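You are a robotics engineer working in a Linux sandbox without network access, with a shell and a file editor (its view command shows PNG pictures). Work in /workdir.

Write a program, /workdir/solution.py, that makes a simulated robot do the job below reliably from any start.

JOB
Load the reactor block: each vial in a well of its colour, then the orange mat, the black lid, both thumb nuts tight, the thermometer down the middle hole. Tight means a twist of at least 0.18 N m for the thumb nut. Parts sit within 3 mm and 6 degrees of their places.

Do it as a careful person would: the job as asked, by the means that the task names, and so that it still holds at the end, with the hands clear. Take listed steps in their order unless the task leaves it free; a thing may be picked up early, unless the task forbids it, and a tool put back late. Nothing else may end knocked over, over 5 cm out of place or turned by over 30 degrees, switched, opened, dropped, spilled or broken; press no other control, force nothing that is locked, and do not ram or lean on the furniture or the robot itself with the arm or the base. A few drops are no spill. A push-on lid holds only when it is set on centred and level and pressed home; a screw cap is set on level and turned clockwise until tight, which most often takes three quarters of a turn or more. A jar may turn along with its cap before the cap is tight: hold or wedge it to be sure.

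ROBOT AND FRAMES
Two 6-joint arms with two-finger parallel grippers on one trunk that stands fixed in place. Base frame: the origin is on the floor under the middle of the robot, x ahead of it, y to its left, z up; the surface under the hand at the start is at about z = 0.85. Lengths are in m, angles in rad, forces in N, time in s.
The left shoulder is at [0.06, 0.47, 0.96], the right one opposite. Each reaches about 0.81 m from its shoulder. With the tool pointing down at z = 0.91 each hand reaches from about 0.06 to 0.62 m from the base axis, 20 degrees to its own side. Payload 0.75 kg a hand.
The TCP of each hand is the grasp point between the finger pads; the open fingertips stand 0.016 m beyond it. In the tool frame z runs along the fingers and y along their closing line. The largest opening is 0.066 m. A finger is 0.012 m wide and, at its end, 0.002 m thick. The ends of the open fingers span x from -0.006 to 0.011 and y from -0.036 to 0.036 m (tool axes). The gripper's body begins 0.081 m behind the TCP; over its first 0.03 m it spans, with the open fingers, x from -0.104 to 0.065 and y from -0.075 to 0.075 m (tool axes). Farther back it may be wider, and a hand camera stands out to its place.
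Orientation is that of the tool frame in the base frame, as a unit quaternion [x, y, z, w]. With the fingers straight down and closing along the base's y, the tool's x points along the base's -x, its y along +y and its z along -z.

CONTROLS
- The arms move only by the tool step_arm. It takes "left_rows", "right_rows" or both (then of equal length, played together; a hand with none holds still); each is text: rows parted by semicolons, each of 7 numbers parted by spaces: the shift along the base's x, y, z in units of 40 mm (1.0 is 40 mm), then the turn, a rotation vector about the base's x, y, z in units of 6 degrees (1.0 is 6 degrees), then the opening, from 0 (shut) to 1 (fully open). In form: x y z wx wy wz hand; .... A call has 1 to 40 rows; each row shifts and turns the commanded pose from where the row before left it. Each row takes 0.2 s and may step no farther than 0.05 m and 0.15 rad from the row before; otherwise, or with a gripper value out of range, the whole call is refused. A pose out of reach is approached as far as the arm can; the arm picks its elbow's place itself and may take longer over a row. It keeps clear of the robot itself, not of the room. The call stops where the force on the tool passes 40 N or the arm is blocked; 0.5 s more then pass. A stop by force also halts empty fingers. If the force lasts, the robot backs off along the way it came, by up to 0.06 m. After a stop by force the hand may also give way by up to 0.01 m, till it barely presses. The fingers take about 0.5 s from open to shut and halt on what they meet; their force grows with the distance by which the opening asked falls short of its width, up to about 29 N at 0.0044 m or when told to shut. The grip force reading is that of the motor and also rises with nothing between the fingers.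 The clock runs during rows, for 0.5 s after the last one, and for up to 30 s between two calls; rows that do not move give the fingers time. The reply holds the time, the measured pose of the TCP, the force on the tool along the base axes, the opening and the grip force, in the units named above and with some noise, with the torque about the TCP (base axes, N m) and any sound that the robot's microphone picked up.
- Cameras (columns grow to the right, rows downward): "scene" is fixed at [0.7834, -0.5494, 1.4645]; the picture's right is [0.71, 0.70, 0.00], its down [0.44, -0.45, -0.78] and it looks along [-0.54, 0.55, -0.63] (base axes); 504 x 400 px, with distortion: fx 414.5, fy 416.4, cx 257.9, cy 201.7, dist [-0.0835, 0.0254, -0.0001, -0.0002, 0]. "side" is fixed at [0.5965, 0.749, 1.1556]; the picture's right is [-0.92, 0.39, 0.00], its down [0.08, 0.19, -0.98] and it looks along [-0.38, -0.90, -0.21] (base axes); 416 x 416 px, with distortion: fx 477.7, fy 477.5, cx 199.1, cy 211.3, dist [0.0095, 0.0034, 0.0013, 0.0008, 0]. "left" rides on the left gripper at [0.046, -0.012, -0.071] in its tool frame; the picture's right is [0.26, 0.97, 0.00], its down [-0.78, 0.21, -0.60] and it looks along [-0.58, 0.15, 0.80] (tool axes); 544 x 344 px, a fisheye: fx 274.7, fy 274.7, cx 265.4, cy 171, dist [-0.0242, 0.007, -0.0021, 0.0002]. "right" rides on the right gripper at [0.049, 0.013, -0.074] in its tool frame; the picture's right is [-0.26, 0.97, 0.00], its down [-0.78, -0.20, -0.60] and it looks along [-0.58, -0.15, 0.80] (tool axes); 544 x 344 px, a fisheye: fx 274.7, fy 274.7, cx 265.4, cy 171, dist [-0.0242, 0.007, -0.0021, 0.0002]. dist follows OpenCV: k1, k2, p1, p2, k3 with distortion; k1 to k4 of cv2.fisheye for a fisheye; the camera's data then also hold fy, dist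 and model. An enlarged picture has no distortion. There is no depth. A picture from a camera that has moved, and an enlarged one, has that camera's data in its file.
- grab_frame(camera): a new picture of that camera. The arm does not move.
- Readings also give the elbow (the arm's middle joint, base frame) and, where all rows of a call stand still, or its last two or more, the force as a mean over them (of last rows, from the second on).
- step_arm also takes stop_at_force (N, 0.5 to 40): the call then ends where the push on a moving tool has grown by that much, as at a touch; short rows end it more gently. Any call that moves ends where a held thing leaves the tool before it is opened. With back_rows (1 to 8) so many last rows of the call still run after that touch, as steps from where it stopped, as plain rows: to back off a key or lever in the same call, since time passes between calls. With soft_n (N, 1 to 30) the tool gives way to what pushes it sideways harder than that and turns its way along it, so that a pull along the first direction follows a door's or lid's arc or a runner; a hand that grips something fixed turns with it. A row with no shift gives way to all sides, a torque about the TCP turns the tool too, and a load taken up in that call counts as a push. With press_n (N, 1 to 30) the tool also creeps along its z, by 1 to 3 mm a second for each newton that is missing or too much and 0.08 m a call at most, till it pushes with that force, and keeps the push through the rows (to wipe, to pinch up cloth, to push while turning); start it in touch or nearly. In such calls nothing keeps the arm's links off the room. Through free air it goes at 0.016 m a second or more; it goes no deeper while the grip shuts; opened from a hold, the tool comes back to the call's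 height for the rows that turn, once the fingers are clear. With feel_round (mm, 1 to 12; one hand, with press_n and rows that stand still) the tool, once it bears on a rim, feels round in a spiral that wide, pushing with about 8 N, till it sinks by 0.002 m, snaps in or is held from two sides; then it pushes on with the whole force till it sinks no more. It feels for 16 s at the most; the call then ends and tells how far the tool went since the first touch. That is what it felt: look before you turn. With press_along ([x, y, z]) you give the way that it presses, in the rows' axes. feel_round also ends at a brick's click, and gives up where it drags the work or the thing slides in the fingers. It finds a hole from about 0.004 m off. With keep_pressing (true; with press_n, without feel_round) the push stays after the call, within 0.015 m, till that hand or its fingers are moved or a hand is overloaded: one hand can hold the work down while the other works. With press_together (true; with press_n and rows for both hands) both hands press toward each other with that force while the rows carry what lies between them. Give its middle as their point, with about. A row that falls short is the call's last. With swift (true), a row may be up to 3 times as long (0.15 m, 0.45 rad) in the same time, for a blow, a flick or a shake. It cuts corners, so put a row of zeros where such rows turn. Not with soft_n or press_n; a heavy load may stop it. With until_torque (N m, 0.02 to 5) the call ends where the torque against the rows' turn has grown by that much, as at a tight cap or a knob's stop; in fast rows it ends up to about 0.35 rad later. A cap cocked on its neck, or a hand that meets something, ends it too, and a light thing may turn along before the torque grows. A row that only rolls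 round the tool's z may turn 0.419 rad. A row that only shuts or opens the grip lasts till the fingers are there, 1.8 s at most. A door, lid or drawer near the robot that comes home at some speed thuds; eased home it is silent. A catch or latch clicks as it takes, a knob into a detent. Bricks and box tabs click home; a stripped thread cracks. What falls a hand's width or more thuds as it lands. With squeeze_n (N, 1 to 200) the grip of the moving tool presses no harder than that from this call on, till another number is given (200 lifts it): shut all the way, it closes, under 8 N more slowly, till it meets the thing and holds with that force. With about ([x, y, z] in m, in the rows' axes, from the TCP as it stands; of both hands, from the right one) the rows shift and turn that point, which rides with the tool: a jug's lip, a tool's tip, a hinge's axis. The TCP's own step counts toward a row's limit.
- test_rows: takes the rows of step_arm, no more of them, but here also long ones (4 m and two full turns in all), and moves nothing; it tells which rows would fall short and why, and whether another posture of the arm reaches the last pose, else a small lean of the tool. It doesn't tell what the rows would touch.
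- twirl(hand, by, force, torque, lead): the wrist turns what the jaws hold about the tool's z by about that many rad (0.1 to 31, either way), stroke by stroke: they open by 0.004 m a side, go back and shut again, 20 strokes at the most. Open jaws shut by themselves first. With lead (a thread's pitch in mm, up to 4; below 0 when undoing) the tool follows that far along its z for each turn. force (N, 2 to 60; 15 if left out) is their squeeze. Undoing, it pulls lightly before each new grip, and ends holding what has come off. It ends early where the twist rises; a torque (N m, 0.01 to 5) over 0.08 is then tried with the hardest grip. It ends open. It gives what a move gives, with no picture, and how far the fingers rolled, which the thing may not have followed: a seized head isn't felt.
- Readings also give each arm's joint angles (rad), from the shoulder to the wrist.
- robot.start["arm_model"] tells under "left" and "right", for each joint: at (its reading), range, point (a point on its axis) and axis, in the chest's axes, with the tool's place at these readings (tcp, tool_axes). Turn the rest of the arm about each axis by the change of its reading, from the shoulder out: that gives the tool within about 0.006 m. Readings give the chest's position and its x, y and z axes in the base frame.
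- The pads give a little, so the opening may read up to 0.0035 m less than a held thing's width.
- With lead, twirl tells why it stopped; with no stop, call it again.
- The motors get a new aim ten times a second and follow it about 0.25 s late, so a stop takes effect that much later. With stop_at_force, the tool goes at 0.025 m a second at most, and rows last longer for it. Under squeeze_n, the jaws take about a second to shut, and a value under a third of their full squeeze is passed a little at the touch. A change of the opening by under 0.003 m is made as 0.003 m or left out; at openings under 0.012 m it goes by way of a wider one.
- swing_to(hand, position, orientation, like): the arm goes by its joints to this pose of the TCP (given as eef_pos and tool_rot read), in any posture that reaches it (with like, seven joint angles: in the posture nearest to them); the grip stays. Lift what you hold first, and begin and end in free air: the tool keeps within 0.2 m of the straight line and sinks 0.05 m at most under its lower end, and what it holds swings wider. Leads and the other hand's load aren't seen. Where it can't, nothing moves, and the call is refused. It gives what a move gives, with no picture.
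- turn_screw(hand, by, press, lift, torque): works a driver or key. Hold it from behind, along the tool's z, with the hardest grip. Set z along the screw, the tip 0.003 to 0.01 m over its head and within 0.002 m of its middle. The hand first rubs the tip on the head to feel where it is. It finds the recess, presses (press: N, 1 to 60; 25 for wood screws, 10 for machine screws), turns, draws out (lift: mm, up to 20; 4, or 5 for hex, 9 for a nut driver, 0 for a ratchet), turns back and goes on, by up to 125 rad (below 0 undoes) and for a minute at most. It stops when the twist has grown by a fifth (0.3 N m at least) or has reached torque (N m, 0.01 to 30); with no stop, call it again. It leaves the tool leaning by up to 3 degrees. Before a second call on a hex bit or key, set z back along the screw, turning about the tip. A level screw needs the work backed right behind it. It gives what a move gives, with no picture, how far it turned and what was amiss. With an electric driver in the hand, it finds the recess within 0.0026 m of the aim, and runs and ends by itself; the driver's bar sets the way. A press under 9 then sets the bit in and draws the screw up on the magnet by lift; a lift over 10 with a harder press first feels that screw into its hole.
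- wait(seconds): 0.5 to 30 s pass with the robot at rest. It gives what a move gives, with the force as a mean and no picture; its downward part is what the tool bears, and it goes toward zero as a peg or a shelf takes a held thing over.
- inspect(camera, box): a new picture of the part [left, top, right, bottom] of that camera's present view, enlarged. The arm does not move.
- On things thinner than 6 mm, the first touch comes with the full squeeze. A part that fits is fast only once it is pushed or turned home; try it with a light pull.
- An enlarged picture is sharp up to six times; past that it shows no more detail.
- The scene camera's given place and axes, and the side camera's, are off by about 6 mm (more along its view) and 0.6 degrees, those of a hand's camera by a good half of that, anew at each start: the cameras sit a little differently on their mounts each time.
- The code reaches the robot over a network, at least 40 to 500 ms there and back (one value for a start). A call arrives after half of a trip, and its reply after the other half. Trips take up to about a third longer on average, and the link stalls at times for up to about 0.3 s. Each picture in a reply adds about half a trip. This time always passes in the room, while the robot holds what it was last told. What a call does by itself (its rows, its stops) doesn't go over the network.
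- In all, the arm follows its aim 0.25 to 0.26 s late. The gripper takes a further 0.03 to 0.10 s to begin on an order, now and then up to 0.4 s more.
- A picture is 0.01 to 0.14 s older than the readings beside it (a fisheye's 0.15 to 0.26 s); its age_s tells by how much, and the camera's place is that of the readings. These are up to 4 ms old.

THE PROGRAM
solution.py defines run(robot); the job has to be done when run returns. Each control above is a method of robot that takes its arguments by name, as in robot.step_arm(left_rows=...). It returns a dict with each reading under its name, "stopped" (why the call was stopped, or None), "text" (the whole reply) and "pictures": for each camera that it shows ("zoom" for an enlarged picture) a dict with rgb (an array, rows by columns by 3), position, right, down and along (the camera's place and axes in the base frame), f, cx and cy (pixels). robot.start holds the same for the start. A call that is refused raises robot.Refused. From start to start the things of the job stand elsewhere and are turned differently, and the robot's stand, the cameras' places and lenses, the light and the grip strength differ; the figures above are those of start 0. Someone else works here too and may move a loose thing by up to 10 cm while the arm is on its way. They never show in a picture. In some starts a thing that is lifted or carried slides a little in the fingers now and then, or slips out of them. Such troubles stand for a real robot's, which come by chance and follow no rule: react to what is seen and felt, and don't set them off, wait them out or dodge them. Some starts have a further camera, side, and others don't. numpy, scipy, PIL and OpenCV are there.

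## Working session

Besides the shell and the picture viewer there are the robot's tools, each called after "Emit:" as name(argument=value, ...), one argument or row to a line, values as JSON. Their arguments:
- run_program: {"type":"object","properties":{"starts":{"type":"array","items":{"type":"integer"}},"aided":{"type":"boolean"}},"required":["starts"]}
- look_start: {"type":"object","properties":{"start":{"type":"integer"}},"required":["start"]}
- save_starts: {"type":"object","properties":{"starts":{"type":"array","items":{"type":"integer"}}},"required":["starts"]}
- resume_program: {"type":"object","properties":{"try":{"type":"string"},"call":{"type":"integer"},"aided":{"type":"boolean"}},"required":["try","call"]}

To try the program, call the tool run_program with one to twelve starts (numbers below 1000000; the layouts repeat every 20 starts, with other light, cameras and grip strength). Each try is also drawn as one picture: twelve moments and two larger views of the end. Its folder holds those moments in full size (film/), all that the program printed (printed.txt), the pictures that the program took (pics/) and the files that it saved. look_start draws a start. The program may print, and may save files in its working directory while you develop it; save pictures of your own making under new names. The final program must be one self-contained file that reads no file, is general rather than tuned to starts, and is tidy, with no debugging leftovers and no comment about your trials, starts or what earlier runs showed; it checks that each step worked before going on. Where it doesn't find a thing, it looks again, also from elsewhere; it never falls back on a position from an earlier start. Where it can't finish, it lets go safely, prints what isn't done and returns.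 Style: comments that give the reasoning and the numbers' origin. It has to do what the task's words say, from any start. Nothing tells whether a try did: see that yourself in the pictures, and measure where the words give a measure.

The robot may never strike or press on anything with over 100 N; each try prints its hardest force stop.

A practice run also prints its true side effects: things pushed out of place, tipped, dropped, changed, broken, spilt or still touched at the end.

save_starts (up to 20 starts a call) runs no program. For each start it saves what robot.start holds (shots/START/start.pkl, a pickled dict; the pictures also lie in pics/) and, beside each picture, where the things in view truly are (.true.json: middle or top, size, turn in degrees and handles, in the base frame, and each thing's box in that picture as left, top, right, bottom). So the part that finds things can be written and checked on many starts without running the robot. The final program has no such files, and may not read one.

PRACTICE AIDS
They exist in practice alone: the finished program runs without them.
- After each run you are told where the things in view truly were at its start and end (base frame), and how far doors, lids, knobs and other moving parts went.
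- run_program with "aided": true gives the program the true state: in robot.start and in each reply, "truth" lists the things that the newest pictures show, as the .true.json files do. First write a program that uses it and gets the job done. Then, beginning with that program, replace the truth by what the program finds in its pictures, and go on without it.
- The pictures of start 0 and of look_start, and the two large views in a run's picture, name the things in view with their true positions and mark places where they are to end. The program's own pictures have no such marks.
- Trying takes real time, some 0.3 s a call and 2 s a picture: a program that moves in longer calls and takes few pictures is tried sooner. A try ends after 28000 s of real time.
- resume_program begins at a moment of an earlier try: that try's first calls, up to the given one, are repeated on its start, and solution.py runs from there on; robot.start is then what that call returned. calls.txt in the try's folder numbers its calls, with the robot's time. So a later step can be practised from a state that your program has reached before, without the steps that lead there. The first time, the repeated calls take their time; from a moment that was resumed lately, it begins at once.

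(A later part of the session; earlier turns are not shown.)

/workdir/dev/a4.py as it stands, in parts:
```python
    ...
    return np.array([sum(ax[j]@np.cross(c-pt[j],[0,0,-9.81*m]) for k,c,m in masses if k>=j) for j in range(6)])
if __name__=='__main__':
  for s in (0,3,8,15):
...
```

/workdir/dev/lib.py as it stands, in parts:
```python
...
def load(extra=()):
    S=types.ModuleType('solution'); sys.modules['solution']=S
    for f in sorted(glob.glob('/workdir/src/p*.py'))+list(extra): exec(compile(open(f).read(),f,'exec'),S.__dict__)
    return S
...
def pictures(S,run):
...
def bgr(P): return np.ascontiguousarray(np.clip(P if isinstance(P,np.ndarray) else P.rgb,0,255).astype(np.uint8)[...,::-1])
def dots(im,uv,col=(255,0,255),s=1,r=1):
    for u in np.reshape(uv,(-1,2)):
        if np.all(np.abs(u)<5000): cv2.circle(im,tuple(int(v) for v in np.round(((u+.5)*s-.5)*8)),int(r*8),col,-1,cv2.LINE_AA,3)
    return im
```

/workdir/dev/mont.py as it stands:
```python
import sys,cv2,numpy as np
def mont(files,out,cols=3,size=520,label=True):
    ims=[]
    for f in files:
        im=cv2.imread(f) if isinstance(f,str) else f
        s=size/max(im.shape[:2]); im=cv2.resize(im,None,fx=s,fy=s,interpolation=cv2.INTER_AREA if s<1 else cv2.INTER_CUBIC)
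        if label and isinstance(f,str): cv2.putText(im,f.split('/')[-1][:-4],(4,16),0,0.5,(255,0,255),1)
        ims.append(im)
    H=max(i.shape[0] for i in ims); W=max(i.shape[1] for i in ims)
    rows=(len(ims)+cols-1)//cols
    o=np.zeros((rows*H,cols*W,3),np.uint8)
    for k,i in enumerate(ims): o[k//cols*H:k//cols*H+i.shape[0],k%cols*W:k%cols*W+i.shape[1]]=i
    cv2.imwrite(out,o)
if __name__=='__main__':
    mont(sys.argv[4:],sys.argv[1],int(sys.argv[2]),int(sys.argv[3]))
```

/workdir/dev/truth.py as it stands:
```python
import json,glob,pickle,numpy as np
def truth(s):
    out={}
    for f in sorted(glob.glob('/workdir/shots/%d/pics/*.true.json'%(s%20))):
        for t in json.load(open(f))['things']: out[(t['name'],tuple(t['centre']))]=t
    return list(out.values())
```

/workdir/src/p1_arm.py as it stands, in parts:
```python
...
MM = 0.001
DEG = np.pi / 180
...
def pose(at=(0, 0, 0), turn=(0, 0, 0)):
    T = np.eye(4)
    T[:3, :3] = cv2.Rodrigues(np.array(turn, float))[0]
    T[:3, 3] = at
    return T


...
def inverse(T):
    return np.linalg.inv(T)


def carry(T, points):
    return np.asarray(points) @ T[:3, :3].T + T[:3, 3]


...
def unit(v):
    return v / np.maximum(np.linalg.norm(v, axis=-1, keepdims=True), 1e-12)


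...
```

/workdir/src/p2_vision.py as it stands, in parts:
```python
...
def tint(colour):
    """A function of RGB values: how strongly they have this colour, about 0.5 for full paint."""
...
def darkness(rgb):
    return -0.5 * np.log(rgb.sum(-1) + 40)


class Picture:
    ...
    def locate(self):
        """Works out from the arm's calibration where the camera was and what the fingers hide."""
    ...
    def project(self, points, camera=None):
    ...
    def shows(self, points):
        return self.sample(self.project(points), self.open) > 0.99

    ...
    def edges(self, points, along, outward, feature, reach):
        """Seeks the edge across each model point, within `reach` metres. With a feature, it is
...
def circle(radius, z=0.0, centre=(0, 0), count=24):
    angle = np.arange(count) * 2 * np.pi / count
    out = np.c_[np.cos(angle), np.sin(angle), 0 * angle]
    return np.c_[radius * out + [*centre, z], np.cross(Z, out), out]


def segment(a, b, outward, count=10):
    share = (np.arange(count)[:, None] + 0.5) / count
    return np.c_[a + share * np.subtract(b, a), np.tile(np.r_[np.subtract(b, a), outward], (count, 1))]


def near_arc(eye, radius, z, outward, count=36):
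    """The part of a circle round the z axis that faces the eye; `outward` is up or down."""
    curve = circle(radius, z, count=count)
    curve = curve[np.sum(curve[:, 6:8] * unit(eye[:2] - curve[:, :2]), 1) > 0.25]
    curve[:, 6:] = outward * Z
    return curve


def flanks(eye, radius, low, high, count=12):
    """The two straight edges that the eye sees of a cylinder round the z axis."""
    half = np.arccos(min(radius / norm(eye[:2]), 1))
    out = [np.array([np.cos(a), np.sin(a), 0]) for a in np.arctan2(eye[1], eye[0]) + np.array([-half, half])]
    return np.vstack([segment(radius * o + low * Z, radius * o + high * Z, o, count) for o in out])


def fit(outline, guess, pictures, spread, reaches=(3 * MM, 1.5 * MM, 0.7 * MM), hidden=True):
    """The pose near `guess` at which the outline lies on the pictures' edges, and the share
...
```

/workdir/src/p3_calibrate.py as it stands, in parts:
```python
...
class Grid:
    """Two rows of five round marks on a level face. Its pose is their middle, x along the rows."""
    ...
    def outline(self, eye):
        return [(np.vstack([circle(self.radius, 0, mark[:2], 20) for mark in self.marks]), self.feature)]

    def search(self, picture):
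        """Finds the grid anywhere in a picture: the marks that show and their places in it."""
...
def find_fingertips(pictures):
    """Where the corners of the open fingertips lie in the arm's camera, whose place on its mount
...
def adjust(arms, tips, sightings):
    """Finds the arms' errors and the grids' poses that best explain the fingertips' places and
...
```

Emit:
run_program(
  starts=[20,24,25,33,34,37,38,39,26,32],
  aided=true,
)

```text
start 20: the program ran to its end; ended at 311 s after 172 calls; force stops 0; side effects: none; picture: runs/010_start20/film.png
truly, at the start (base frame, m): reactor block middle [0.391, -0.184, 0.891], turned -84.0 degrees; red vial middle [0.433, -0.032, 0.872], turned 105.0 degrees; yellow vial middle [0.329, 0.196, 0.872], turned 158.0 degrees; green vial middle [0.268, -0.027, 0.872], turned -74.0 degrees; blue vial middle [0.259, 0.208, 0.872], turned 115.0 degrees; purple vial middle [0.349, -0.034, 0.872], turned -95.0 degrees; blue vial middle [0.301, 0.055, 0.876], turned 138.0 degrees; purple vial middle [0.247, 0.04, 0.872], turned 89.0 degrees; red vial middle [0.283, 0.161, 0.872], turned -157.0 degrees; yellow vial middle [0.258, 0.119, 0.872], turned 40.0 degrees; green vial middle [0.477, 0.232, 0.872], turned 76.0 degrees; seal mat middle [0.504, -0.164, 0.862], turned -85.0 degrees; reactor lid middle [0.275, -0.179, 0.865], turned -80.0 degrees; thermometer middle [0.469, 0.097, 0.904], turned -90.0 degrees; thumb nut middle [0.354, 0.098, 0.876], turned -144.0 degrees; thumb nut middle [0.356, 0.148, 0.858], turned 16.0 degrees
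truly, at the end (base frame, m): reactor block middle [0.391, -0.184, 0.891], turned -84.0 degrees; red vial middle [0.433, -0.032, 0.872], turned 105.0 degrees; yellow vial middle [0.329, 0.196, 0.872], turned 158.0 degrees; green vial middle [0.268, -0.027, 0.872], turned -74.0 degrees; blue vial middle [0.259, 0.208, 0.872], turned 115.0 degrees; purple vial middle [0.349, -0.034, 0.872], turned -95.0 degrees; blue vial middle [0.301, 0.055, 0.876], turned 138.0 degrees; purple vial middle [0.247, 0.04, 0.872], turned 89.0 degrees; red vial middle [0.283, 0.161, 0.872], turned -157.0 degrees; yellow vial middle [0.258, 0.119, 0.872], turned 40.0 degrees; green vial middle [0.477, 0.232, 0.872], turned 76.0 degrees; seal mat middle [0.504, -0.164, 0.862], turned -85.0 degrees; reactor lid middle [0.275, -0.179, 0.865], turned -80.0 degrees; thermometer middle [0.469, 0.097, 0.904], turned -90.0 degrees; thumb nut middle [0.354, 0.098, 0.876], turned -144.0 degrees; thumb nut middle [0.356, 0.148, 0.858], turned 16.0 degrees
cal [[9, 8], [5, 7]] [0.31 0.32 0.34] 0.11
True

start 24: the program ran to its end; ended at 248 s after 157 calls; force stops 0; side effects: none; picture: runs/010_start24/film.png
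truly, at the start (base frame, m): reactor block middle [0.453, -0.207, 0.891], turned -89.0 degrees; red vial middle [0.412, -0.047, 0.872], turned -109.0 degrees; yellow vial middle [0.374, 0.196, 0.872], turned 13.0 degrees; green vial middle [0.497, 0.151, 0.872], turned -88.0 degrees; blue vial middle [0.294, 0.12, 0.872], turned 134.0 degrees; purple vial middle [0.343, -0.074, 0.872], turned 32.0 degrees; blue vial middle [0.502, 0.187, 0.872], turned 76.0 degrees; purple vial middle [0.294, 0.194, 0.872], turned -145.0 degrees; red vial middle [0.464, 0.175, 0.872], turned -101.0 degrees; yellow vial middle [0.381, 0.154, 0.872], turned 60.0 degrees; green vial middle [0.311, 0.069, 0.872], turned -52.0 degrees; seal mat middle [0.539, -0.164, 0.862], turned -88.0 degrees; reactor lid middle [0.327, -0.245, 0.865], turned -84.0 degrees; thermometer middle [0.519, 0.097, 0.904], turned -90.0 degrees; thumb nut middle [0.531, -0.062, 0.873], turned -107.0 degrees; thumb nut middle [0.366, 0.102, 0.876], turned 70.0 degrees
truly, at the end (base frame, m): reactor block middle [0.453, -0.207, 0.891], turned -89.0 degrees; red vial middle [0.412, -0.047, 0.872], turned -109.0 degrees; yellow vial middle [0.374, 0.196, 0.872], turned 13.0 degrees; green vial middle [0.497, 0.151, 0.872], turned -88.0 degrees; blue vial middle [0.294, 0.12, 0.872], turned 134.0 degrees; purple vial middle [0.343, -0.074, 0.872], turned 32.0 degrees; blue vial middle [0.502, 0.187, 0.872], turned 76.0 degrees; purple vial middle [0.294, 0.194, 0.872], turned -145.0 degrees; red vial middle [0.464, 0.175, 0.872], turned -101.0 degrees; yellow vial middle [0.381, 0.154, 0.872], turned 60.0 degrees; green vial middle [0.311, 0.069, 0.872], turned -52.0 degrees; seal mat middle [0.539,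 -0.164, 0.862], turned -88.0 degrees; reactor lid middle [0.327, -0.245, 0.865], turned -84.0 degrees; thermometer middle [0.519, 0.097, 0.904], turned -90.0 degrees; thumb nut middle [0.531, -0.062, 0.873], turned -107.0 degrees; thumb nut middle [0.366, 0.102, 0.876], turned 70.0 degrees
cal [[9, 8], [5, 8]] [0.27 0.32 0.33] 0.11
True

start 25: the program ran to its end; ended at 256 s after 170 calls; force stops 0; side effects: none; picture: runs/010_start25/film.png
truly, at the start (base frame, m): reactor block middle [0.413, -0.2, 0.891], turned -90.0 degrees; red vial middle [0.527, 0.153, 0.872], turned 46.0 degrees; yellow vial middle [0.293, -0.019, 0.872], turned -162.0 degrees; green vial middle [0.531, 0.233, 0.872], turned -79.0 degrees; blue vial middle [0.482, 0.186, 0.872], turned -76.0 degrees; purple vial middle [0.299, 0.104, 0.872], turned -117.0 degrees; blue vial middle [0.44, 0.251, 0.872], turned -99.0 degrees; purple vial middle [0.292, 0.028, 0.872], turned -161.0 degrees; red vial middle [0.519, 0.013, 0.876], turned 177.0 degrees; yellow vial middle [0.531, -0.029, 0.872], turned -172.0 degrees; green vial middle [0.447, 0.182, 0.872], turned 100.0 degrees; seal mat middle [0.491, -0.196, 0.862], turned -90.0 degrees; reactor lid middle [0.322, -0.152, 0.865], turned -92.0 degrees; thermometer middle [0.519, 0.097, 0.904], turned -90.0 degrees; thumb nut middle [0.434, 0.156, 0.858], turned -158.0 degrees; thumb nut middle [0.283, -0.067, 0.858], turned 66.0 degrees
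truly, at the end (base frame, m): reactor block middle [0.413, -0.2, 0.891], turned -90.0 degrees; red vial middle [0.527, 0.153, 0.872], turned 46.0 degrees; yellow vial middle [0.293, -0.019, 0.872], turned -162.0 degrees; green vial middle [0.531, 0.233, 0.872], turned -79.0 degrees; blue vial middle [0.482, 0.186, 0.872], turned -76.0 degrees; purple vial middle [0.299, 0.104, 0.872], turned -117.0 degrees; blue vial middle [0.44, 0.251, 0.872], turned -99.0 degrees; purple vial middle [0.292, 0.028, 0.872], turned -161.0 degrees; red vial middle [0.519, 0.013, 0.876], turned 177.0 degrees; yellow vial middle [0.531, -0.029, 0.872], turned -172.0 degrees; green vial middle [0.447, 0.182, 0.872], turned 100.0 degrees; seal mat middle [0.491, -0.196, 0.862], turned -90.0 degrees; reactor lid middle [0.322, -0.152, 0.865], turned -92.0 degrees; thermometer middle [0.519, 0.097, 0.904], turned -90.0 degrees; thumb nut middle [0.434, 0.156, 0.858], turned -158.0 degrees; thumb nut middle [0.283, -0.067, 0.858], turned 66.0 degrees
cal [[9, 7], [6, 5]] [0.46 0.94 1.04] 0.2
True

start 33: the program ran to its end; ended at 231 s after 144 calls; force stops 0; side effects: none; picture: runs/010_start33/film.png
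truly, at the start (base frame, m): reactor block middle [0.39, -0.06, 0.891], turned -90.0 degrees; red vial middle [0.459, 0.285, 0.872], turned -13.0 degrees; yellow vial middle [0.394, 0.245, 0.872], turned 113.0 degrees; green vial middle [0.384, 0.282, 0.872], turned -26.0 degrees; blue vial middle [0.325, 0.287, 0.872], turned 104.0 degrees; purple vial middle [0.345, 0.067, 0.872], turned 94.0 degrees; blue vial middle [0.242, 0.175, 0.872], turned -46.0 degrees; purple vial middle [0.25, 0.258, 0.872], turned -130.0 degrees; red vial middle [0.446, 0.059, 0.872], turned 76.0 degrees; yellow vial middle [0.301, 0.113, 0.876], turned -90.0 degrees; green vial middle [0.406, 0.066, 0.872], turned -19.0 degrees; seal mat middle [0.47, -0.107, 0.862], turned -88.0 degrees; reactor lid middle [0.274, -0.041, 0.865], turned -93.0 degrees; thermometer middle [0.469, 0.197, 0.904], turned -90.0 degrees; thumb nut middle [0.288, 0.079, 0.862], turned -178.0 degrees; thumb nut middle [0.441, 0.144, 0.876], turned -39.0 degrees
truly, at the end (base frame, m): reactor block middle [0.39, -0.06, 0.891], turned -90.0 degrees; red vial middle [0.459, 0.285, 0.872], turned -13.0 degrees; yellow vial middle [0.394, 0.245, 0.872], turned 113.0 degrees; green vial middle [0.384, 0.282, 0.872], turned -26.0 degrees; blue vial middle [0.325, 0.287, 0.872], turned 104.0 degrees; purple vial middle [0.345, 0.067, 0.872], turned 94.0 degrees; blue vial middle [0.242, 0.175, 0.872], turned -46.0 degrees; purple vial middle [0.25, 0.258, 0.872], turned -130.0 degrees; red vial middle [0.446, 0.059, 0.872], turned 76.0 degrees; yellow vial middle [0.301, 0.113, 0.876], turned -90.0 degrees; green vial middle [0.406, 0.066, 0.872], turned -19.0 degrees; seal mat middle [0.47, -0.107, 0.862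], turned -88.0 degrees; reactor lid middle [0.274, -0.041, 0.865], turned -93.0 degrees; thermometer middle [0.469, 0.197, 0.904], turned -90.0 degrees; thumb nut middle [0.288, 0.079, 0.862], turned -178.0 degrees; thumb nut middle [0.441, 0.144, 0.876], turned -39.0 degrees
cal [[9, 6], [5, 9]] [0.29 0.3  0.36] 0.15
True

start 34: the program ran to its end; ended at 277 s after 161 calls; force stops 0; side effects: none; picture: runs/010_start34/film.png
truly, at the start (base frame, m): reactor block middle [0.438, -0.212, 0.891], turned -85.0 degrees; red vial middle [0.462, 0.078, 0.873], turned 158.0 degrees; yellow vial middle [0.325, 0.155, 0.872], turned 164.0 degrees; green vial middle [0.44, 0.12, 0.872], turned -121.0 degrees; blue vial middle [0.292, -0.02, 0.872], turned -146.0 degrees; purple vial middle [0.404, 0.096, 0.872], turned 90.0 degrees; blue vial middle [0.47, -0.08, 0.872], turned 125.0 degrees; purple vial middle [0.393, -0.079, 0.872], turned -115.0 degrees; red vial middle [0.488, 0.159, 0.872], turned -176.0 degrees; yellow vial middle [0.289, 0.021, 0.872], turned 62.0 degrees; green vial middle [0.511, 0.097, 0.872], turned -48.0 degrees; seal mat middle [0.531, -0.211, 0.862], turned -91.0 degrees; reactor lid middle [0.323, -0.211, 0.865], turned -95.0 degrees; thermometer middle [0.519, 0.047, 0.904], turned -90.0 degrees; thumb nut middle [0.338, 0.004, 0.876], turned 22.0 degrees; thumb nut middle [0.318, -0.065, 0.858], turned 30.0 degrees
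truly, at the end (base frame, m): reactor block middle [0.438, -0.212, 0.891], turned -85.0 degrees; red vial middle [0.462, 0.078, 0.873], turned 158.0 degrees; yellow vial middle [0.325, 0.155, 0.872], turned 164.0 degrees; green vial middle [0.44, 0.12, 0.872], turned -121.0 degrees; blue vial middle [0.292, -0.02, 0.872], turned -146.0 degrees; purple vial middle [0.404, 0.096, 0.872], turned 90.0 degrees; blue vial middle [0.47, -0.08, 0.872], turned 125.0 degrees; purple vial middle [0.393, -0.079, 0.872], turned -115.0 degrees; red vial middle [0.488, 0.159, 0.872], turned -176.0 degrees; yellow vial middle [0.289, 0.021, 0.872], turned 62.0 degrees; green vial middle [0.511, 0.097, 0.872], turned -48.0 degrees; seal mat middle [0.531, -0.211, 0.862], turned -91.0 degrees; reactor lid middle [0.323, -0.211, 0.865], turned -95.0 degrees; thermometer middle [0.519, 0.047, 0.904], turned -90.0 degrees; thumb nut middle [0.338, 0.004, 0.876], turned 22.0 degrees; thumb nut middle [0.318, -0.065, 0.858], turned 30.0 degrees
cal [[8, 10], [5, 10]] [0.25 0.26 0.39] 0.13
True

start 37: the program ran to its end; ended at 256 s after 157 calls; force stops 0; side effects: none; picture: runs/010_start37/film.png
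truly, at the start (base frame, m): reactor block middle [0.44, -0.01, 0.891], turned -90.0 degrees; red vial middle [0.35, 0.092, 0.872], turned 90.0 degrees; yellow vial middle [0.4, 0.375, 0.872], turned 58.0 degrees; green vial middle [0.52, 0.364, 0.872], turned -84.0 degrees; blue vial middle [0.438, 0.323, 0.872], turned -134.0 degrees; purple vial middle [0.387, 0.324, 0.872], turned -115.0 degrees; blue vial middle [0.393, 0.163, 0.876], turned -90.0 degrees; purple vial middle [0.469, 0.286, 0.872], turned -32.0 degrees; red vial middle [0.451, 0.121, 0.872], turned -60.0 degrees; yellow vial middle [0.299, 0.165, 0.872], turned -53.0 degrees; green vial middle [0.31, 0.096, 0.872], turned -145.0 degrees; seal mat middle [0.544, 0.001, 0.862], turned -91.0 degrees; reactor lid middle [0.331, -0.05, 0.865], turned -88.0 degrees; thermometer middle [0.519, 0.247, 0.904], turned -90.0 degrees; thumb nut middle [0.483, 0.094, 0.858], turned -44.0 degrees; thumb nut middle [0.35, 0.145, 0.876], turned 30.0 degrees
truly, at the end (base frame, m): reactor block middle [0.44, -0.01, 0.891], turned -90.0 degrees; red vial middle [0.35, 0.092, 0.872], turned 90.0 degrees; yellow vial middle [0.4, 0.375, 0.872], turned 58.0 degrees; green vial middle [0.52, 0.364, 0.872], turned -84.0 degrees; blue vial middle [0.438, 0.323, 0.872], turned -134.0 degrees; purple vial middle [0.387, 0.324, 0.872], turned -115.0 degrees; blue vial middle [0.393, 0.163, 0.876], turned -90.0 degrees; purple vial middle [0.469, 0.286, 0.872], turned -32.0 degrees; red vial middle [0.451, 0.121, 0.872], turned -60.0 degrees; yellow vial middle [0.299, 0.165, 0.872], turned -53.0 degrees; green vial middle [0.31, 0.096, 0.872], turned -145.0 degrees; seal mat middle [0.544, 0.001, 0.862], turned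 -91.0 degrees; reactor lid middle [0.331, -0.05, 0.865], turned -88.0 degrees; thermometer middle [0.519, 0.247, 0.904], turned -90.0 degrees; thumb nut middle [0.483, 0.094, 0.858], turned -44.0 degrees; thumb nut middle [0.35, 0.145, 0.876], turned 30.0 degrees
cal [[9, 6], [5, 8]] [0.23 0.27 0.29] 0.16
True

start 38: the program ran to its end; ended at 266 s after 159 calls; force stops 0; side effects: none; picture: runs/010_start38/film.png
truly, at the start (base frame, m): reactor block middle [0.49, -0.11, 0.891], turned -90.0 degrees; red vial middle [0.46, 0.203, 0.872], turned -71.0 degrees; yellow vial middle [0.568, 0.192, 0.872], turned -96.0 degrees; green vial middle [0.423, 0.218, 0.872], turned 92.0 degrees; blue vial middle [0.425, 0.024, 0.872], turned -48.0 degrees; purple vial middle [0.347, 0.118, 0.872], turned -8.0 degrees; blue vial middle [0.508, 0.025, 0.872], turned 127.0 degrees; purple vial middle [0.41, 0.251, 0.872], turned -8.0 degrees; red vial middle [0.433, -0.016, 0.872], turned -157.0 degrees; yellow vial middle [0.355, 0.154, 0.872], turned 167.0 degrees; green vial middle [0.373, 0.215, 0.872], turned -45.0 degrees; seal mat middle [0.6, -0.185, 0.862], turned -101.0 degrees; reactor lid middle [0.38, -0.164, 0.865], turned -86.0 degrees; thermometer middle [0.569, 0.147, 0.904], turned -90.0 degrees; thumb nut middle [0.56, 0.011, 0.858], turned 46.0 degrees; thumb nut middle [0.361, 0.015, 0.858], turned -113.0 degrees
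truly, at the end (base frame, m): reactor block middle [0.49, -0.11, 0.891], turned -90.0 degrees; red vial middle [0.46, 0.203, 0.872], turned -71.0 degrees; yellow vial middle [0.568, 0.192, 0.872], turned -96.0 degrees; green vial middle [0.423, 0.218, 0.872], turned 92.0 degrees; blue vial middle [0.425, 0.024, 0.872], turned -48.0 degrees; purple vial middle [0.347, 0.118, 0.872], turned -8.0 degrees; blue vial middle [0.508, 0.025, 0.872], turned 127.0 degrees; purple vial middle [0.41, 0.251, 0.872], turned -8.0 degrees; red vial middle [0.433, -0.016, 0.872], turned -157.0 degrees; yellow vial middle [0.355, 0.154, 0.872], turned 167.0 degrees; green vial middle [0.373, 0.215, 0.872], turned -45.0 degrees; seal mat middle [0.6, -0.185, 0.862], turned -101.0 degrees; reactor lid middle [0.38, -0.164, 0.865], turned -86.0 degrees; thermometer middle [0.569, 0.147, 0.904], turned -90.0 degrees; thumb nut middle [0.56, 0.011, 0.858], turned 46.0 degrees; thumb nut middle [0.361, 0.015, 0.858], turned -113.0 degrees
cal [[9, 8], [5, 8]] [0.24 0.25 0.3 ] 0.14
True

start 39: the program ran to its end; ended at 260 s after 153 calls; force stops 0; side effects: none; picture: runs/010_start39/film.png
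truly, at the start (base frame, m): reactor block middle [0.373, -0.138, 0.891], turned -98.0 degrees; red vial middle [0.307, 0.243, 0.872], turned -76.0 degrees; yellow vial middle [0.244, 0.025, 0.872], turned 108.0 degrees; green vial middle [0.469, 0.063, 0.876], turned -90.0 degrees; blue vial middle [0.46, -0.004, 0.872], turned -97.0 degrees; purple vial middle [0.33, 0.204, 0.857], turned -14.0 degrees; blue vial middle [0.4, 0.024, 0.872], turned -18.0 degrees; purple vial middle [0.312, 0.007, 0.872], turned -163.0 degrees; red vial middle [0.328, 0.294, 0.872], turned -171.0 degrees; yellow vial middle [0.251, 0.162, 0.872], turned -17.0 degrees; green vial middle [0.243, 0.115, 0.872], turned -156.0 degrees; seal mat middle [0.48, -0.136, 0.862], turned -94.0 degrees; reactor lid middle [0.269, -0.134, 0.865], turned -95.0 degrees; thermometer middle [0.469, 0.147, 0.904], turned -90.0 degrees; thumb nut middle [0.422, 0.208, 0.858], turned 115.0 degrees; thumb nut middle [0.473, 0.215, 0.858], turned -54.0 degrees
truly, at the end (base frame, m): reactor block middle [0.373, -0.138, 0.891], turned -98.0 degrees; red vial middle [0.307, 0.243, 0.872], turned -76.0 degrees; yellow vial middle [0.244, 0.025, 0.872], turned 108.0 degrees; green vial middle [0.469, 0.063, 0.876], turned -90.0 degrees; blue vial middle [0.46, -0.004, 0.872], turned -97.0 degrees; purple vial middle [0.33, 0.204, 0.857], turned -14.0 degrees; blue vial middle [0.4, 0.024, 0.872], turned -18.0 degrees; purple vial middle [0.312, 0.007, 0.872], turned -163.0 degrees; red vial middle [0.328, 0.294, 0.872], turned -171.0 degrees; yellow vial middle [0.251, 0.162, 0.872], turned -17.0 degrees; green vial middle [0.243, 0.115, 0.872], turned -156.0 degrees; seal mat middle [0.48, -0.136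, 0.862], turned -94.0 degrees; reactor lid middle [0.269, -0.134, 0.865], turned -95.0 degrees; thermometer middle [0.469, 0.147, 0.904], turned -90.0 degrees; thumb nut middle [0.422, 0.208, 0.858], turned 115.0 degrees; thumb nut middle [0.473, 0.215, 0.858], turned -54.0 degrees
cal [[8, 5], [5, 8]] [0.29 0.29 0.4 ] 0.15
True

start 26: the program ran to its end; ended at 227 s after 148 calls; force stops 0; side effects: none; picture: runs/010_start26/film.png
truly, at the start (base frame, m): reactor block middle [0.366, -0.036, 0.891], turned -87.0 degrees; red vial middle [0.465, 0.091, 0.872], turned -174.0 degrees; yellow vial middle [0.297, 0.31, 0.872], turned -36.0 degrees; green vial middle [0.388, 0.109, 0.872], turned 31.0 degrees; blue vial middle [0.342, 0.113, 0.872], turned -160.0 degrees; purple vial middle [0.423, 0.12, 0.872], turned 77.0 degrees; blue vial middle [0.463, 0.301, 0.872], turned 2.0 degrees; purple vial middle [0.247, 0.297, 0.872], turned 72.0 degrees; red vial middle [0.253, 0.167, 0.872], turned 50.0 degrees; yellow vial middle [0.249, 0.213, 0.872], turned 82.0 degrees; green vial middle [0.408, 0.323, 0.872], turned 31.0 degrees; seal mat middle [0.486, -0.043, 0.862], turned -74.0 degrees; reactor lid middle [0.26, -0.017, 0.865], turned -91.0 degrees; thermometer middle [0.469, 0.247, 0.904], turned -90.0 degrees; thumb nut middle [0.264, 0.117, 0.858], turned 21.0 degrees; thumb nut middle [0.352, 0.312, 0.858], turned 144.0 degrees
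truly, at the end (base frame, m): reactor block middle [0.366, -0.036, 0.891], turned -87.0 degrees; red vial middle [0.465, 0.091, 0.872], turned -174.0 degrees; yellow vial middle [0.297, 0.31, 0.872], turned -36.0 degrees; green vial middle [0.388, 0.109, 0.872], turned 31.0 degrees; blue vial middle [0.342, 0.113, 0.872], turned -160.0 degrees; purple vial middle [0.423, 0.12, 0.872], turned 77.0 degrees; blue vial middle [0.463, 0.301, 0.872], turned 2.0 degrees; purple vial middle [0.247, 0.297, 0.872], turned 72.0 degrees; red vial middle [0.253, 0.167, 0.872], turned 50.0 degrees; yellow vial middle [0.249, 0.213, 0.872], turned 82.0 degrees; green vial middle [0.408, 0.323, 0.872], turned 31.0 degrees; seal mat middle [0.486, -0.043, 0.862], turned -74.0 degrees; reactor lid middle [0.26, -0.017, 0.865], turned -91.0 degrees; thermometer middle [0.469, 0.247, 0.904], turned -90.0 degrees; thumb nut middle [0.264, 0.117, 0.858], turned 21.0 degrees; thumb nut middle [0.352, 0.312, 0.858], turned 144.0 degrees
cal [[6, 5], [5, 8]] [0.21 0.25 0.31] 0.12
True

start 32: the program ran to its end; ended at 252 s after 168 calls; force stops 0; side effects: none; picture: runs/010_start32/film.png
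truly, at the start (base frame, m): reactor block middle [0.435, -0.231, 0.891], turned 103.0 degrees; red vial middle [0.435, 0.013, 0.876], turned -90.0 degrees; yellow vial middle [0.34, 0.141, 0.872], turned 173.0 degrees; green vial middle [0.296, 0.067, 0.872], turned 15.0 degrees; blue vial middle [0.489, -0.033, 0.872], turned 80.0 degrees; purple vial middle [0.529, 0.133, 0.872], turned -97.0 degrees; blue vial middle [0.514, 0.186, 0.872], turned -131.0 degrees; purple vial middle [0.321, 0.197, 0.872], turned -109.0 degrees; red vial middle [0.351, -0.051, 0.872], turned -158.0 degrees; yellow vial middle [0.425, 0.222, 0.872], turned 16.0 degrees; green vial middle [0.384, 0.187, 0.872], turned 63.0 degrees; seal mat middle [0.555, -0.221, 0.862], turned -88.0 degrees; reactor lid middle [0.329, -0.204, 0.865], turned -85.0 degrees; thermometer middle [0.519, 0.097, 0.904], turned -90.0 degrees; thumb nut middle [0.291, 0.01, 0.858], turned 91.0 degrees; thumb nut middle [0.529, 0.012, 0.876], turned 23.0 degrees
truly, at the end (base frame, m): reactor block middle [0.435, -0.231, 0.891], turned 103.0 degrees; red vial middle [0.435, 0.013, 0.876], turned -90.0 degrees; yellow vial middle [0.34, 0.141, 0.872], turned 173.0 degrees; green vial middle [0.296, 0.067, 0.872], turned 15.0 degrees; blue vial middle [0.489, -0.033, 0.872], turned 80.0 degrees; purple vial middle [0.529, 0.133, 0.872], turned -97.0 degrees; blue vial middle [0.514, 0.186, 0.872], turned -131.0 degrees; purple vial middle [0.321, 0.197, 0.872], turned -109.0 degrees; red vial middle [0.351, -0.051, 0.872], turned -158.0 degrees; yellow vial middle [0.425, 0.222, 0.872], turned 16.0 degrees; green vial middle [0.384, 0.187, 0.872], turned 63.0 degrees; seal mat middle [0.555, -0.221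, 0.862], turned -88.0 degrees; reactor lid middle [0.329, -0.204, 0.865], turned -85.0 degrees; thermometer middle [0.519, 0.097, 0.904], turned -90.0 degrees; thumb nut middle [0.291, 0.01, 0.858], turned 91.0 degrees; thumb nut middle [0.529, 0.012, 0.876], turned 23.0 degrees
cal [[0, 7], [0, 6]] [0.18 0.18 0.24] 0.12
True
```

```bash
cd /workdir && cat >> dev/lib.py <<'E'
def calibrated(S,run):
    arms,P=pictures(S,run); C=pickle.load(open('/workdir/runs/%s/cal.pkl'%run,'rb'))
    arms['right'].errors,arms['left'].errors=C['err']; P=[p for p in P if p.i>0]
    for p in P: p.locate()
    return arms,P,C
E
cat > dev/c2.py <<'E'
from lib import *
S=load()
arms,P,C=calibrated(S,'010_start32'); print(C['G'][0][:3,3],C['G'][1][:3,3])
arms,P=pictures(S,'010_start32'); W=[p for p in P if p.lens is not None and p.i>0]
for p in W:
    g=S.Grid(.03,.03,.8843,.0126,S.vividness,.0094); r=g.search(p)
    print(p.i,None if r is None else (len(r[0]),(g.pose[:3,3]*1000).round(),np.degrees(np.arctan2(g.pose[1,0],g.pose[0,0])).round()),end='; ')
mont([bgr(p) for p in W[:6]],'/workdir/v/a.png',3,480)
ims=[]
for n,names in ((20,['vial','nut','therm']),(25,['nut']),(33,['nut']),(34,['vial']),(39,['vial'])):
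    arms,P,C=calibrated(S,'010_start%d'%n); D={p.i:p for p in P}
    for nm in names:
        I=[(i,t) for i,t in C['notes'] if nm in t['name']]; I.sort(key=lambda e:-abs(e[1]['tilt'])); ims+=[bgr(D[i]) for i,t in I[:3]]
mont(ims,'/workdir/v/b.png',6,300)
E
python3 dev/c2.py
```

```text
[ 0.49 -0.44  0.88] [0.43 0.04 0.87]
5 (10, array([ 424., -233.,  884.]), np.float64(-81.0)); 9 (10, array([ 429., -235.,  884.]), np.float64(99.0)); 12 (9, array([ 440., -232.,  884.]), np.float64(-85.0)); 15 (10, array([ 437., -225.,  884.]), np.float64(-83.0)); 18 (10, array([ 432., -222.,  884.]), np.float64(98.0)); 21 (9, array([ 446., -229.,  884.]), np.float64(-86.0)); 24 None; 29 None; 32 None; 36 (10, array([ 440., -218.,  884.]), np.float64(98.0)); 40 None; 44 None; 47 None; 52 None; 55 None; 60 None; 68 None; 71 None; 75 None; 79 None; 
```

View /workdir/v/b.png

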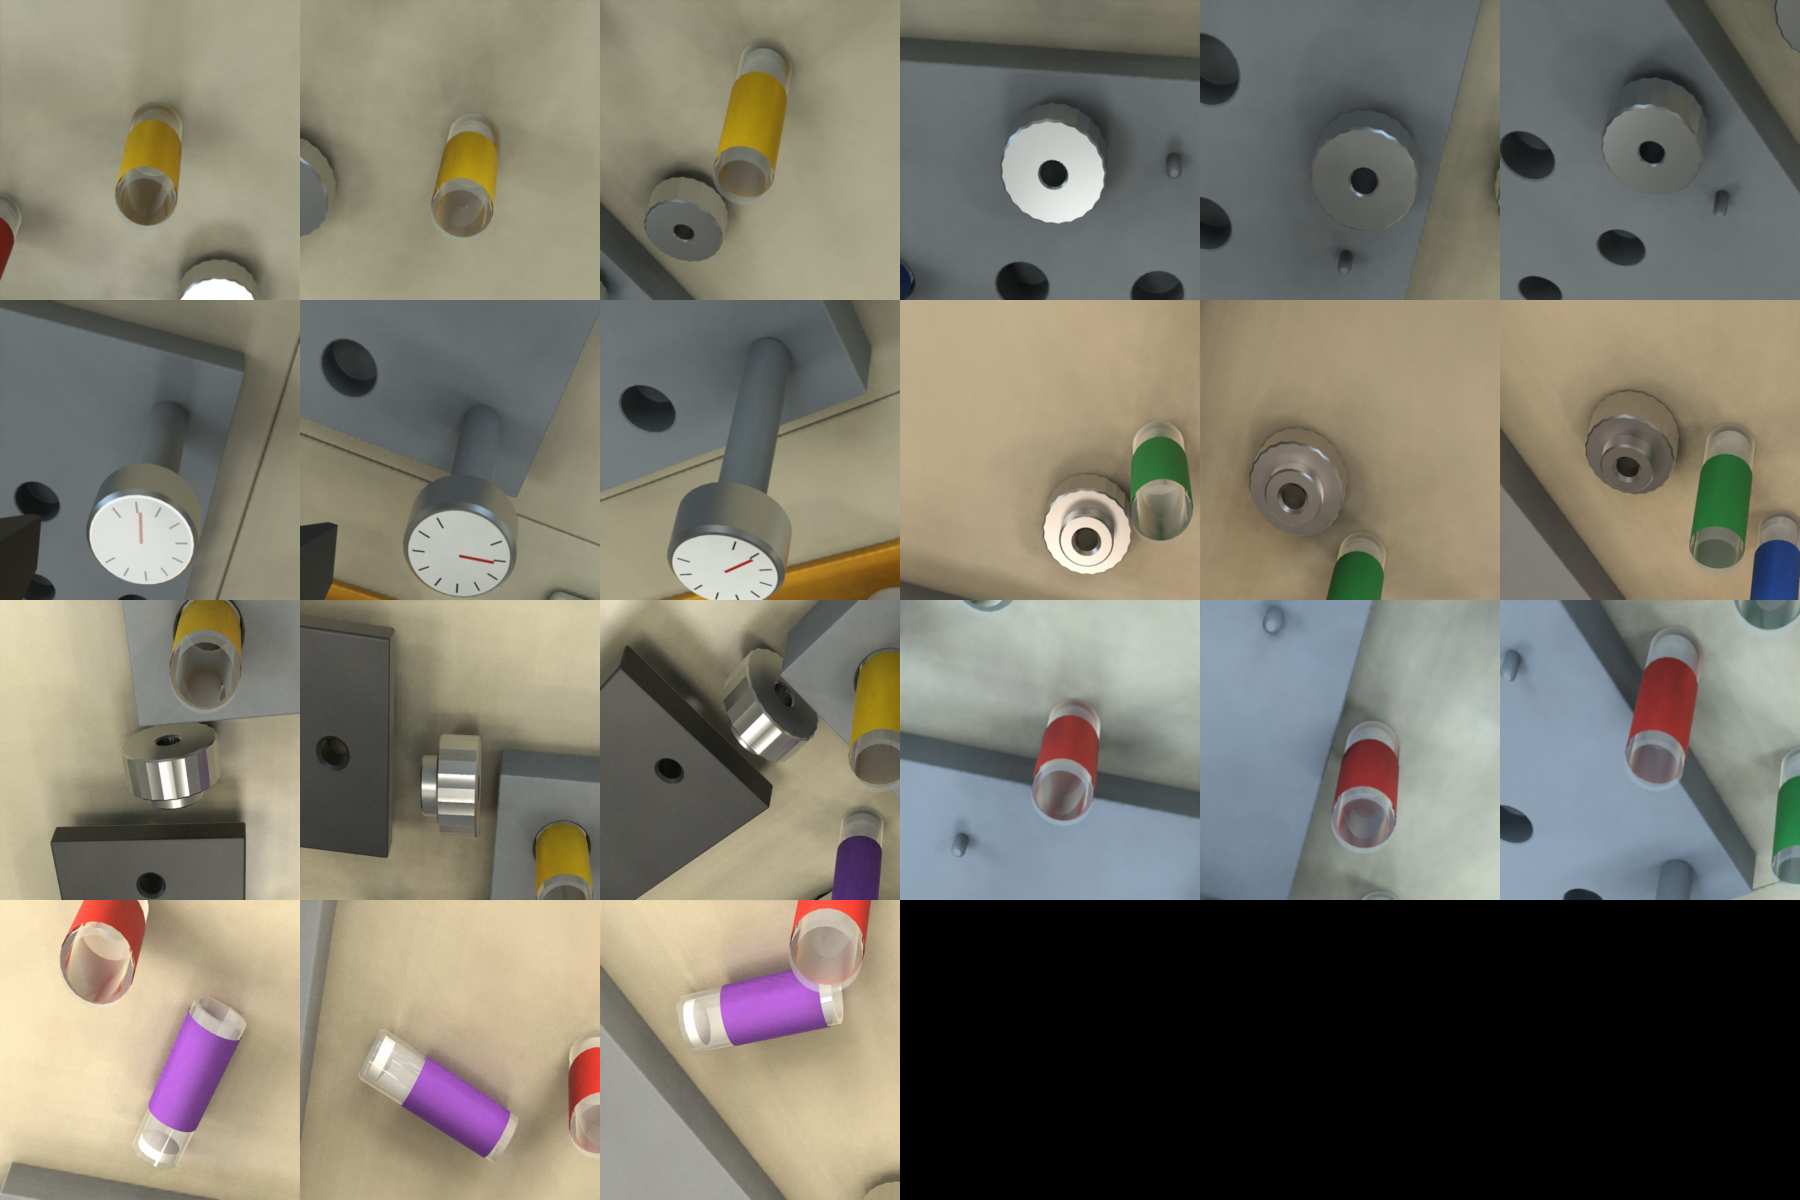

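```bash
cd /workdir && cat > dev/c3.py <<'E'
from lib import *
S=load()
arms,P=pictures(S,'010_start32'); W=[p for p in P if p.lens is not None and p.i>0]; A=[arms['right'],arms['left']]
G=[S.Grid(.03,.03,.8843,.0126,S.vividness,.0094),S.Grid(.042,.042,.868,.00755,S.darkness,0)]
tips=[S.find_fingertips([p for p in W if p.arm is a]) for a in A]
for m in (S.Grid.search,S.Grid.search,S.Grid.trace):
    si=[(p,g,*f) for p in W for g in G if (f:=m(g,p))]
    print([(g.pose[:3,3]*1000).round() for g in G])
    mi=S.adjust(A,tips,si)
    print([(s[0].i,G.index(s[1]),len(s[2]),round(float(x),1)) for s,x in zip(si,mi)])
    for p in W: p.locate()
E
python3 dev/c3.py; cat runs/010_start32/printed.txt | tail -3
```

```text
[array([ 424., -233.,  884.]), array([ 431., -240.,  868.])]
[(5, 0, 10, 0.5), (9, 0, 10, 1.2), (9, 1, 7, 135.4), (12, 0, 9, 0.8), (15, 0, 10, 0.6), (18, 0, 10, 0.5), (18, 1, 9, 39.6), (21, 0, 9, 0.5), (36, 0, 10, 0.6), (36, 1, 8, 31.4), (44, 1, 7, 1.6), (68, 1, 7, 111.7), (75, 1, 8, 2.8), (79, 1, 7, 1.3)]
[array([ 494., -438.,  884.]), array([ 574., -288.,  868.])]
[(18, 1, 9, 0.4), (68, 1, 7, 0.6)]
[array([ 494., -438.,  884.]), array([458., -39., 868.])]
[(18, 1, 10, 0.1), (68, 1, 9, 0.0)]
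cal [[0, 7], [0, 6]] [0.18 0.18 0.24] 0.12
True
```

```bash
cd /workdir && cat > dev/c3.py <<'E'
from lib import *
S=load()
arms,P=pictures(S,'010_start32'); W=[p for p in P if p.lens is not None and p.i>0]; A=[arms['right'],arms['left']]
ims=[]
for p in W:
    if p.i in(9,18,36,68):
        g=S.Grid(.042,.042,.868,.00755,S.darkness,0); mk,uv=g.search(p); ims.append(dots(bgr(p),uv,r=2)); print(p.i,g.pose[:3,3])
mont(ims,'/workdir/v/a.png',2,544)
E
python3 dev/c3.py
```

```text
9 [ 0.43 -0.24  0.87]
18 [0.46 0.07 0.87]
36 [0.47 0.08 0.87]
68 [0.43 0.02 0.87]
```

View /workdir/v/a.png

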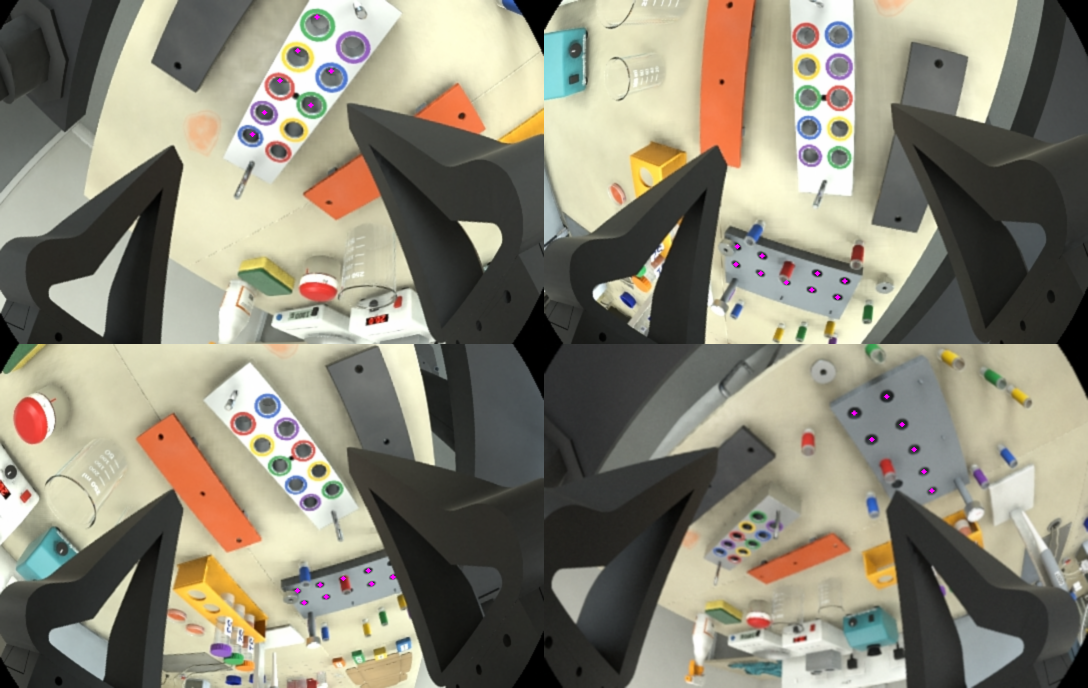

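```bash
cd /workdir && cat > dev/c4.py <<'E'
from lib import *
S=load(); globals().update({k:v for k,v in S.__dict__.items() if not k.startswith('__')})
def resid(outline,T,pics,reach=.7*MM):
    R={}
    for p in pics:
        for k,(c,f) in enumerate(outline(carry(inverse(T),p.eye))):
            c=c[p.shows(carry(T,c[:,:3]))] if len(c) else c
            if not len(c): continue
            W=carry(T,c[:,:3]); uv,n,px,ok=p.edges(W,c[:,3:6]@T[:3,:3].T,c[:,6:]@T[:3,:3].T,f,reach)
            per=np.sum((p.project(W+1e-4*unit(c[:,6:])@T[:3,:3].T)-p.project(W))*n,1)/1e-4
            R.setdefault(k,[]).extend((np.sum((uv-p.project(W))*n,1)/per)[ok]*1000)
    return [float(np.median(v)) if len(v) else np.nan for v in R.values()]
def draw(outline,T,p):
    im=bgr(p)
    for c,f in outline(carry(inverse(T),p.eye)): dots(im,p.project(carry(T,c[:,:3])),r=1.5)
    return im
def light(rgb): return -darkness(rgb)
def vial(col): return lambda e:[(flanks(e,7.6*MM,14*MM,40*MM),tint(col)),(near_arc(e,7.6*MM,13*MM,-1),tint(col)),(near_arc(e,7.6*MM,41*MM,1),tint(col))]
def nut(e): return [(circle(3.4*MM,16*MM),darkness),(circle(13*MM,16*MM,count=48),None),(near_arc(e,13*MM,5*MM,-1),None)]
def nutd(e): return [(circle(3.1*MM,0),darkness),(circle(7*MM,0),None),(circle(13*MM,5*MM,count=48),None),(near_arc(e,13*MM,16*MM,1),None)]
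def th(e): return [(circle(12*MM,69*MM,count=48),light),(flanks(e,13.5*MM,56*MM,67*MM),None),(near_arc(e,13.5*MM,55*MM,-1),None)]
def plate(h,f):
    def o(e): return [(circle(3.5*MM,h,(89*MM,0)),darkness)]+[(segment([60*MM,s*29*MM,h],[102*MM,s*29*MM,h],[0,s,0]),f) for s in(-1,1)]+[(segment([104*MM,-27*MM,h],[104*MM,27*MM,h],[1,0,0]),f)]
    return o
if __name__=='__main__':
  ims={}
  for n in (20,24,25,33,34,37,38,39,26):
    arms,P,C=calibrated(S,'010_start%d'%n); D={p.i:p for p in P}; G={}
    for i,t in C['notes']: G.setdefault((t['name'],tuple(t['centre'])),(t,[]))[1].append(D[i])
    for t,pics in G.values():
        nm=t['name']; c=np.array(t['centre']); yaw=t['yaw']*DEG
        if t['tilt'] not in (0,180) or 'block' in nm: continue
        T=pose(c,yaw*Z)@pose(turn=t['tilt']*DEG*X)@pose([0,0,-t['size'][2]/2]); sp=[3*MM,3*MM,1*MM,.3*DEG,.3*DEG,2*DEG]
        o=vial(nm.split()[0]) if 'vial' in nm else (nutd if t['tilt'] else nut) if 'nut' in nm else th if 'therm' in nm else plate(t['size'][2],None)
        F,s=fit(o,T,pics,sp); key=nm.split()[-1]+str(t['tilt'])
        ims.setdefault(key,[]).append((n,(F[:3,3]-T[:3,3])*1000,s,resid(o,F,pics,1*MM),[draw(o,F,p) for p in pics]))
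  out=[]
  for k,v in ims.items():
    print(k,len(v),'shift',np.median([e[1] for e in v],0),'sd',np.std([e[1] for e in v],0),'support',np.round([min(e[2] for e in v),np.median([e[2] for e in v])],2),'resid',np.nanmedian([e[3] for e in v],0))
    out+=v[0][4][-2:]
  mont(out,'/workdir/v/a.png',4,420)
E
python3 dev/c4.py
```

```text
vial0 17 shift [0.84 1.33 2.56] sd [2.47 1.41 1.84] support [0.   0.56] resid [ 0.01 -0.08  0.05]
thermometer0 9 shift [0.34 0.97 2.45] sd [1.76 1.15 0.69] support [0.11 0.3 ] resid [ 0.1  -0.04 -0.22]
nut0 15 shift [0.47 0.78 1.17] sd [1.97 1.25 1.  ] support [0.1  0.47] resid [ 0.01 -0.02 -0.1 ]
mat0 9 shift [1.14 0.12 0.99] sd [1.49 1.16 1.86] support [0.21 0.28] resid [ 0.02 -0.01  0.08  0.01]
lid0 9 shift [0.15 0.33 0.31] sd [1.68 1.12 0.42] support [0.19 0.49] resid [ 0.14 -0.05  0.   -0.06]
nut180 2 shift [ 0.05 -0.57 -0.31] sd [0.64 0.16 0.12] support [0.1  0.14] resid [-0.14 -0.04 -0.12 -1.18]
```

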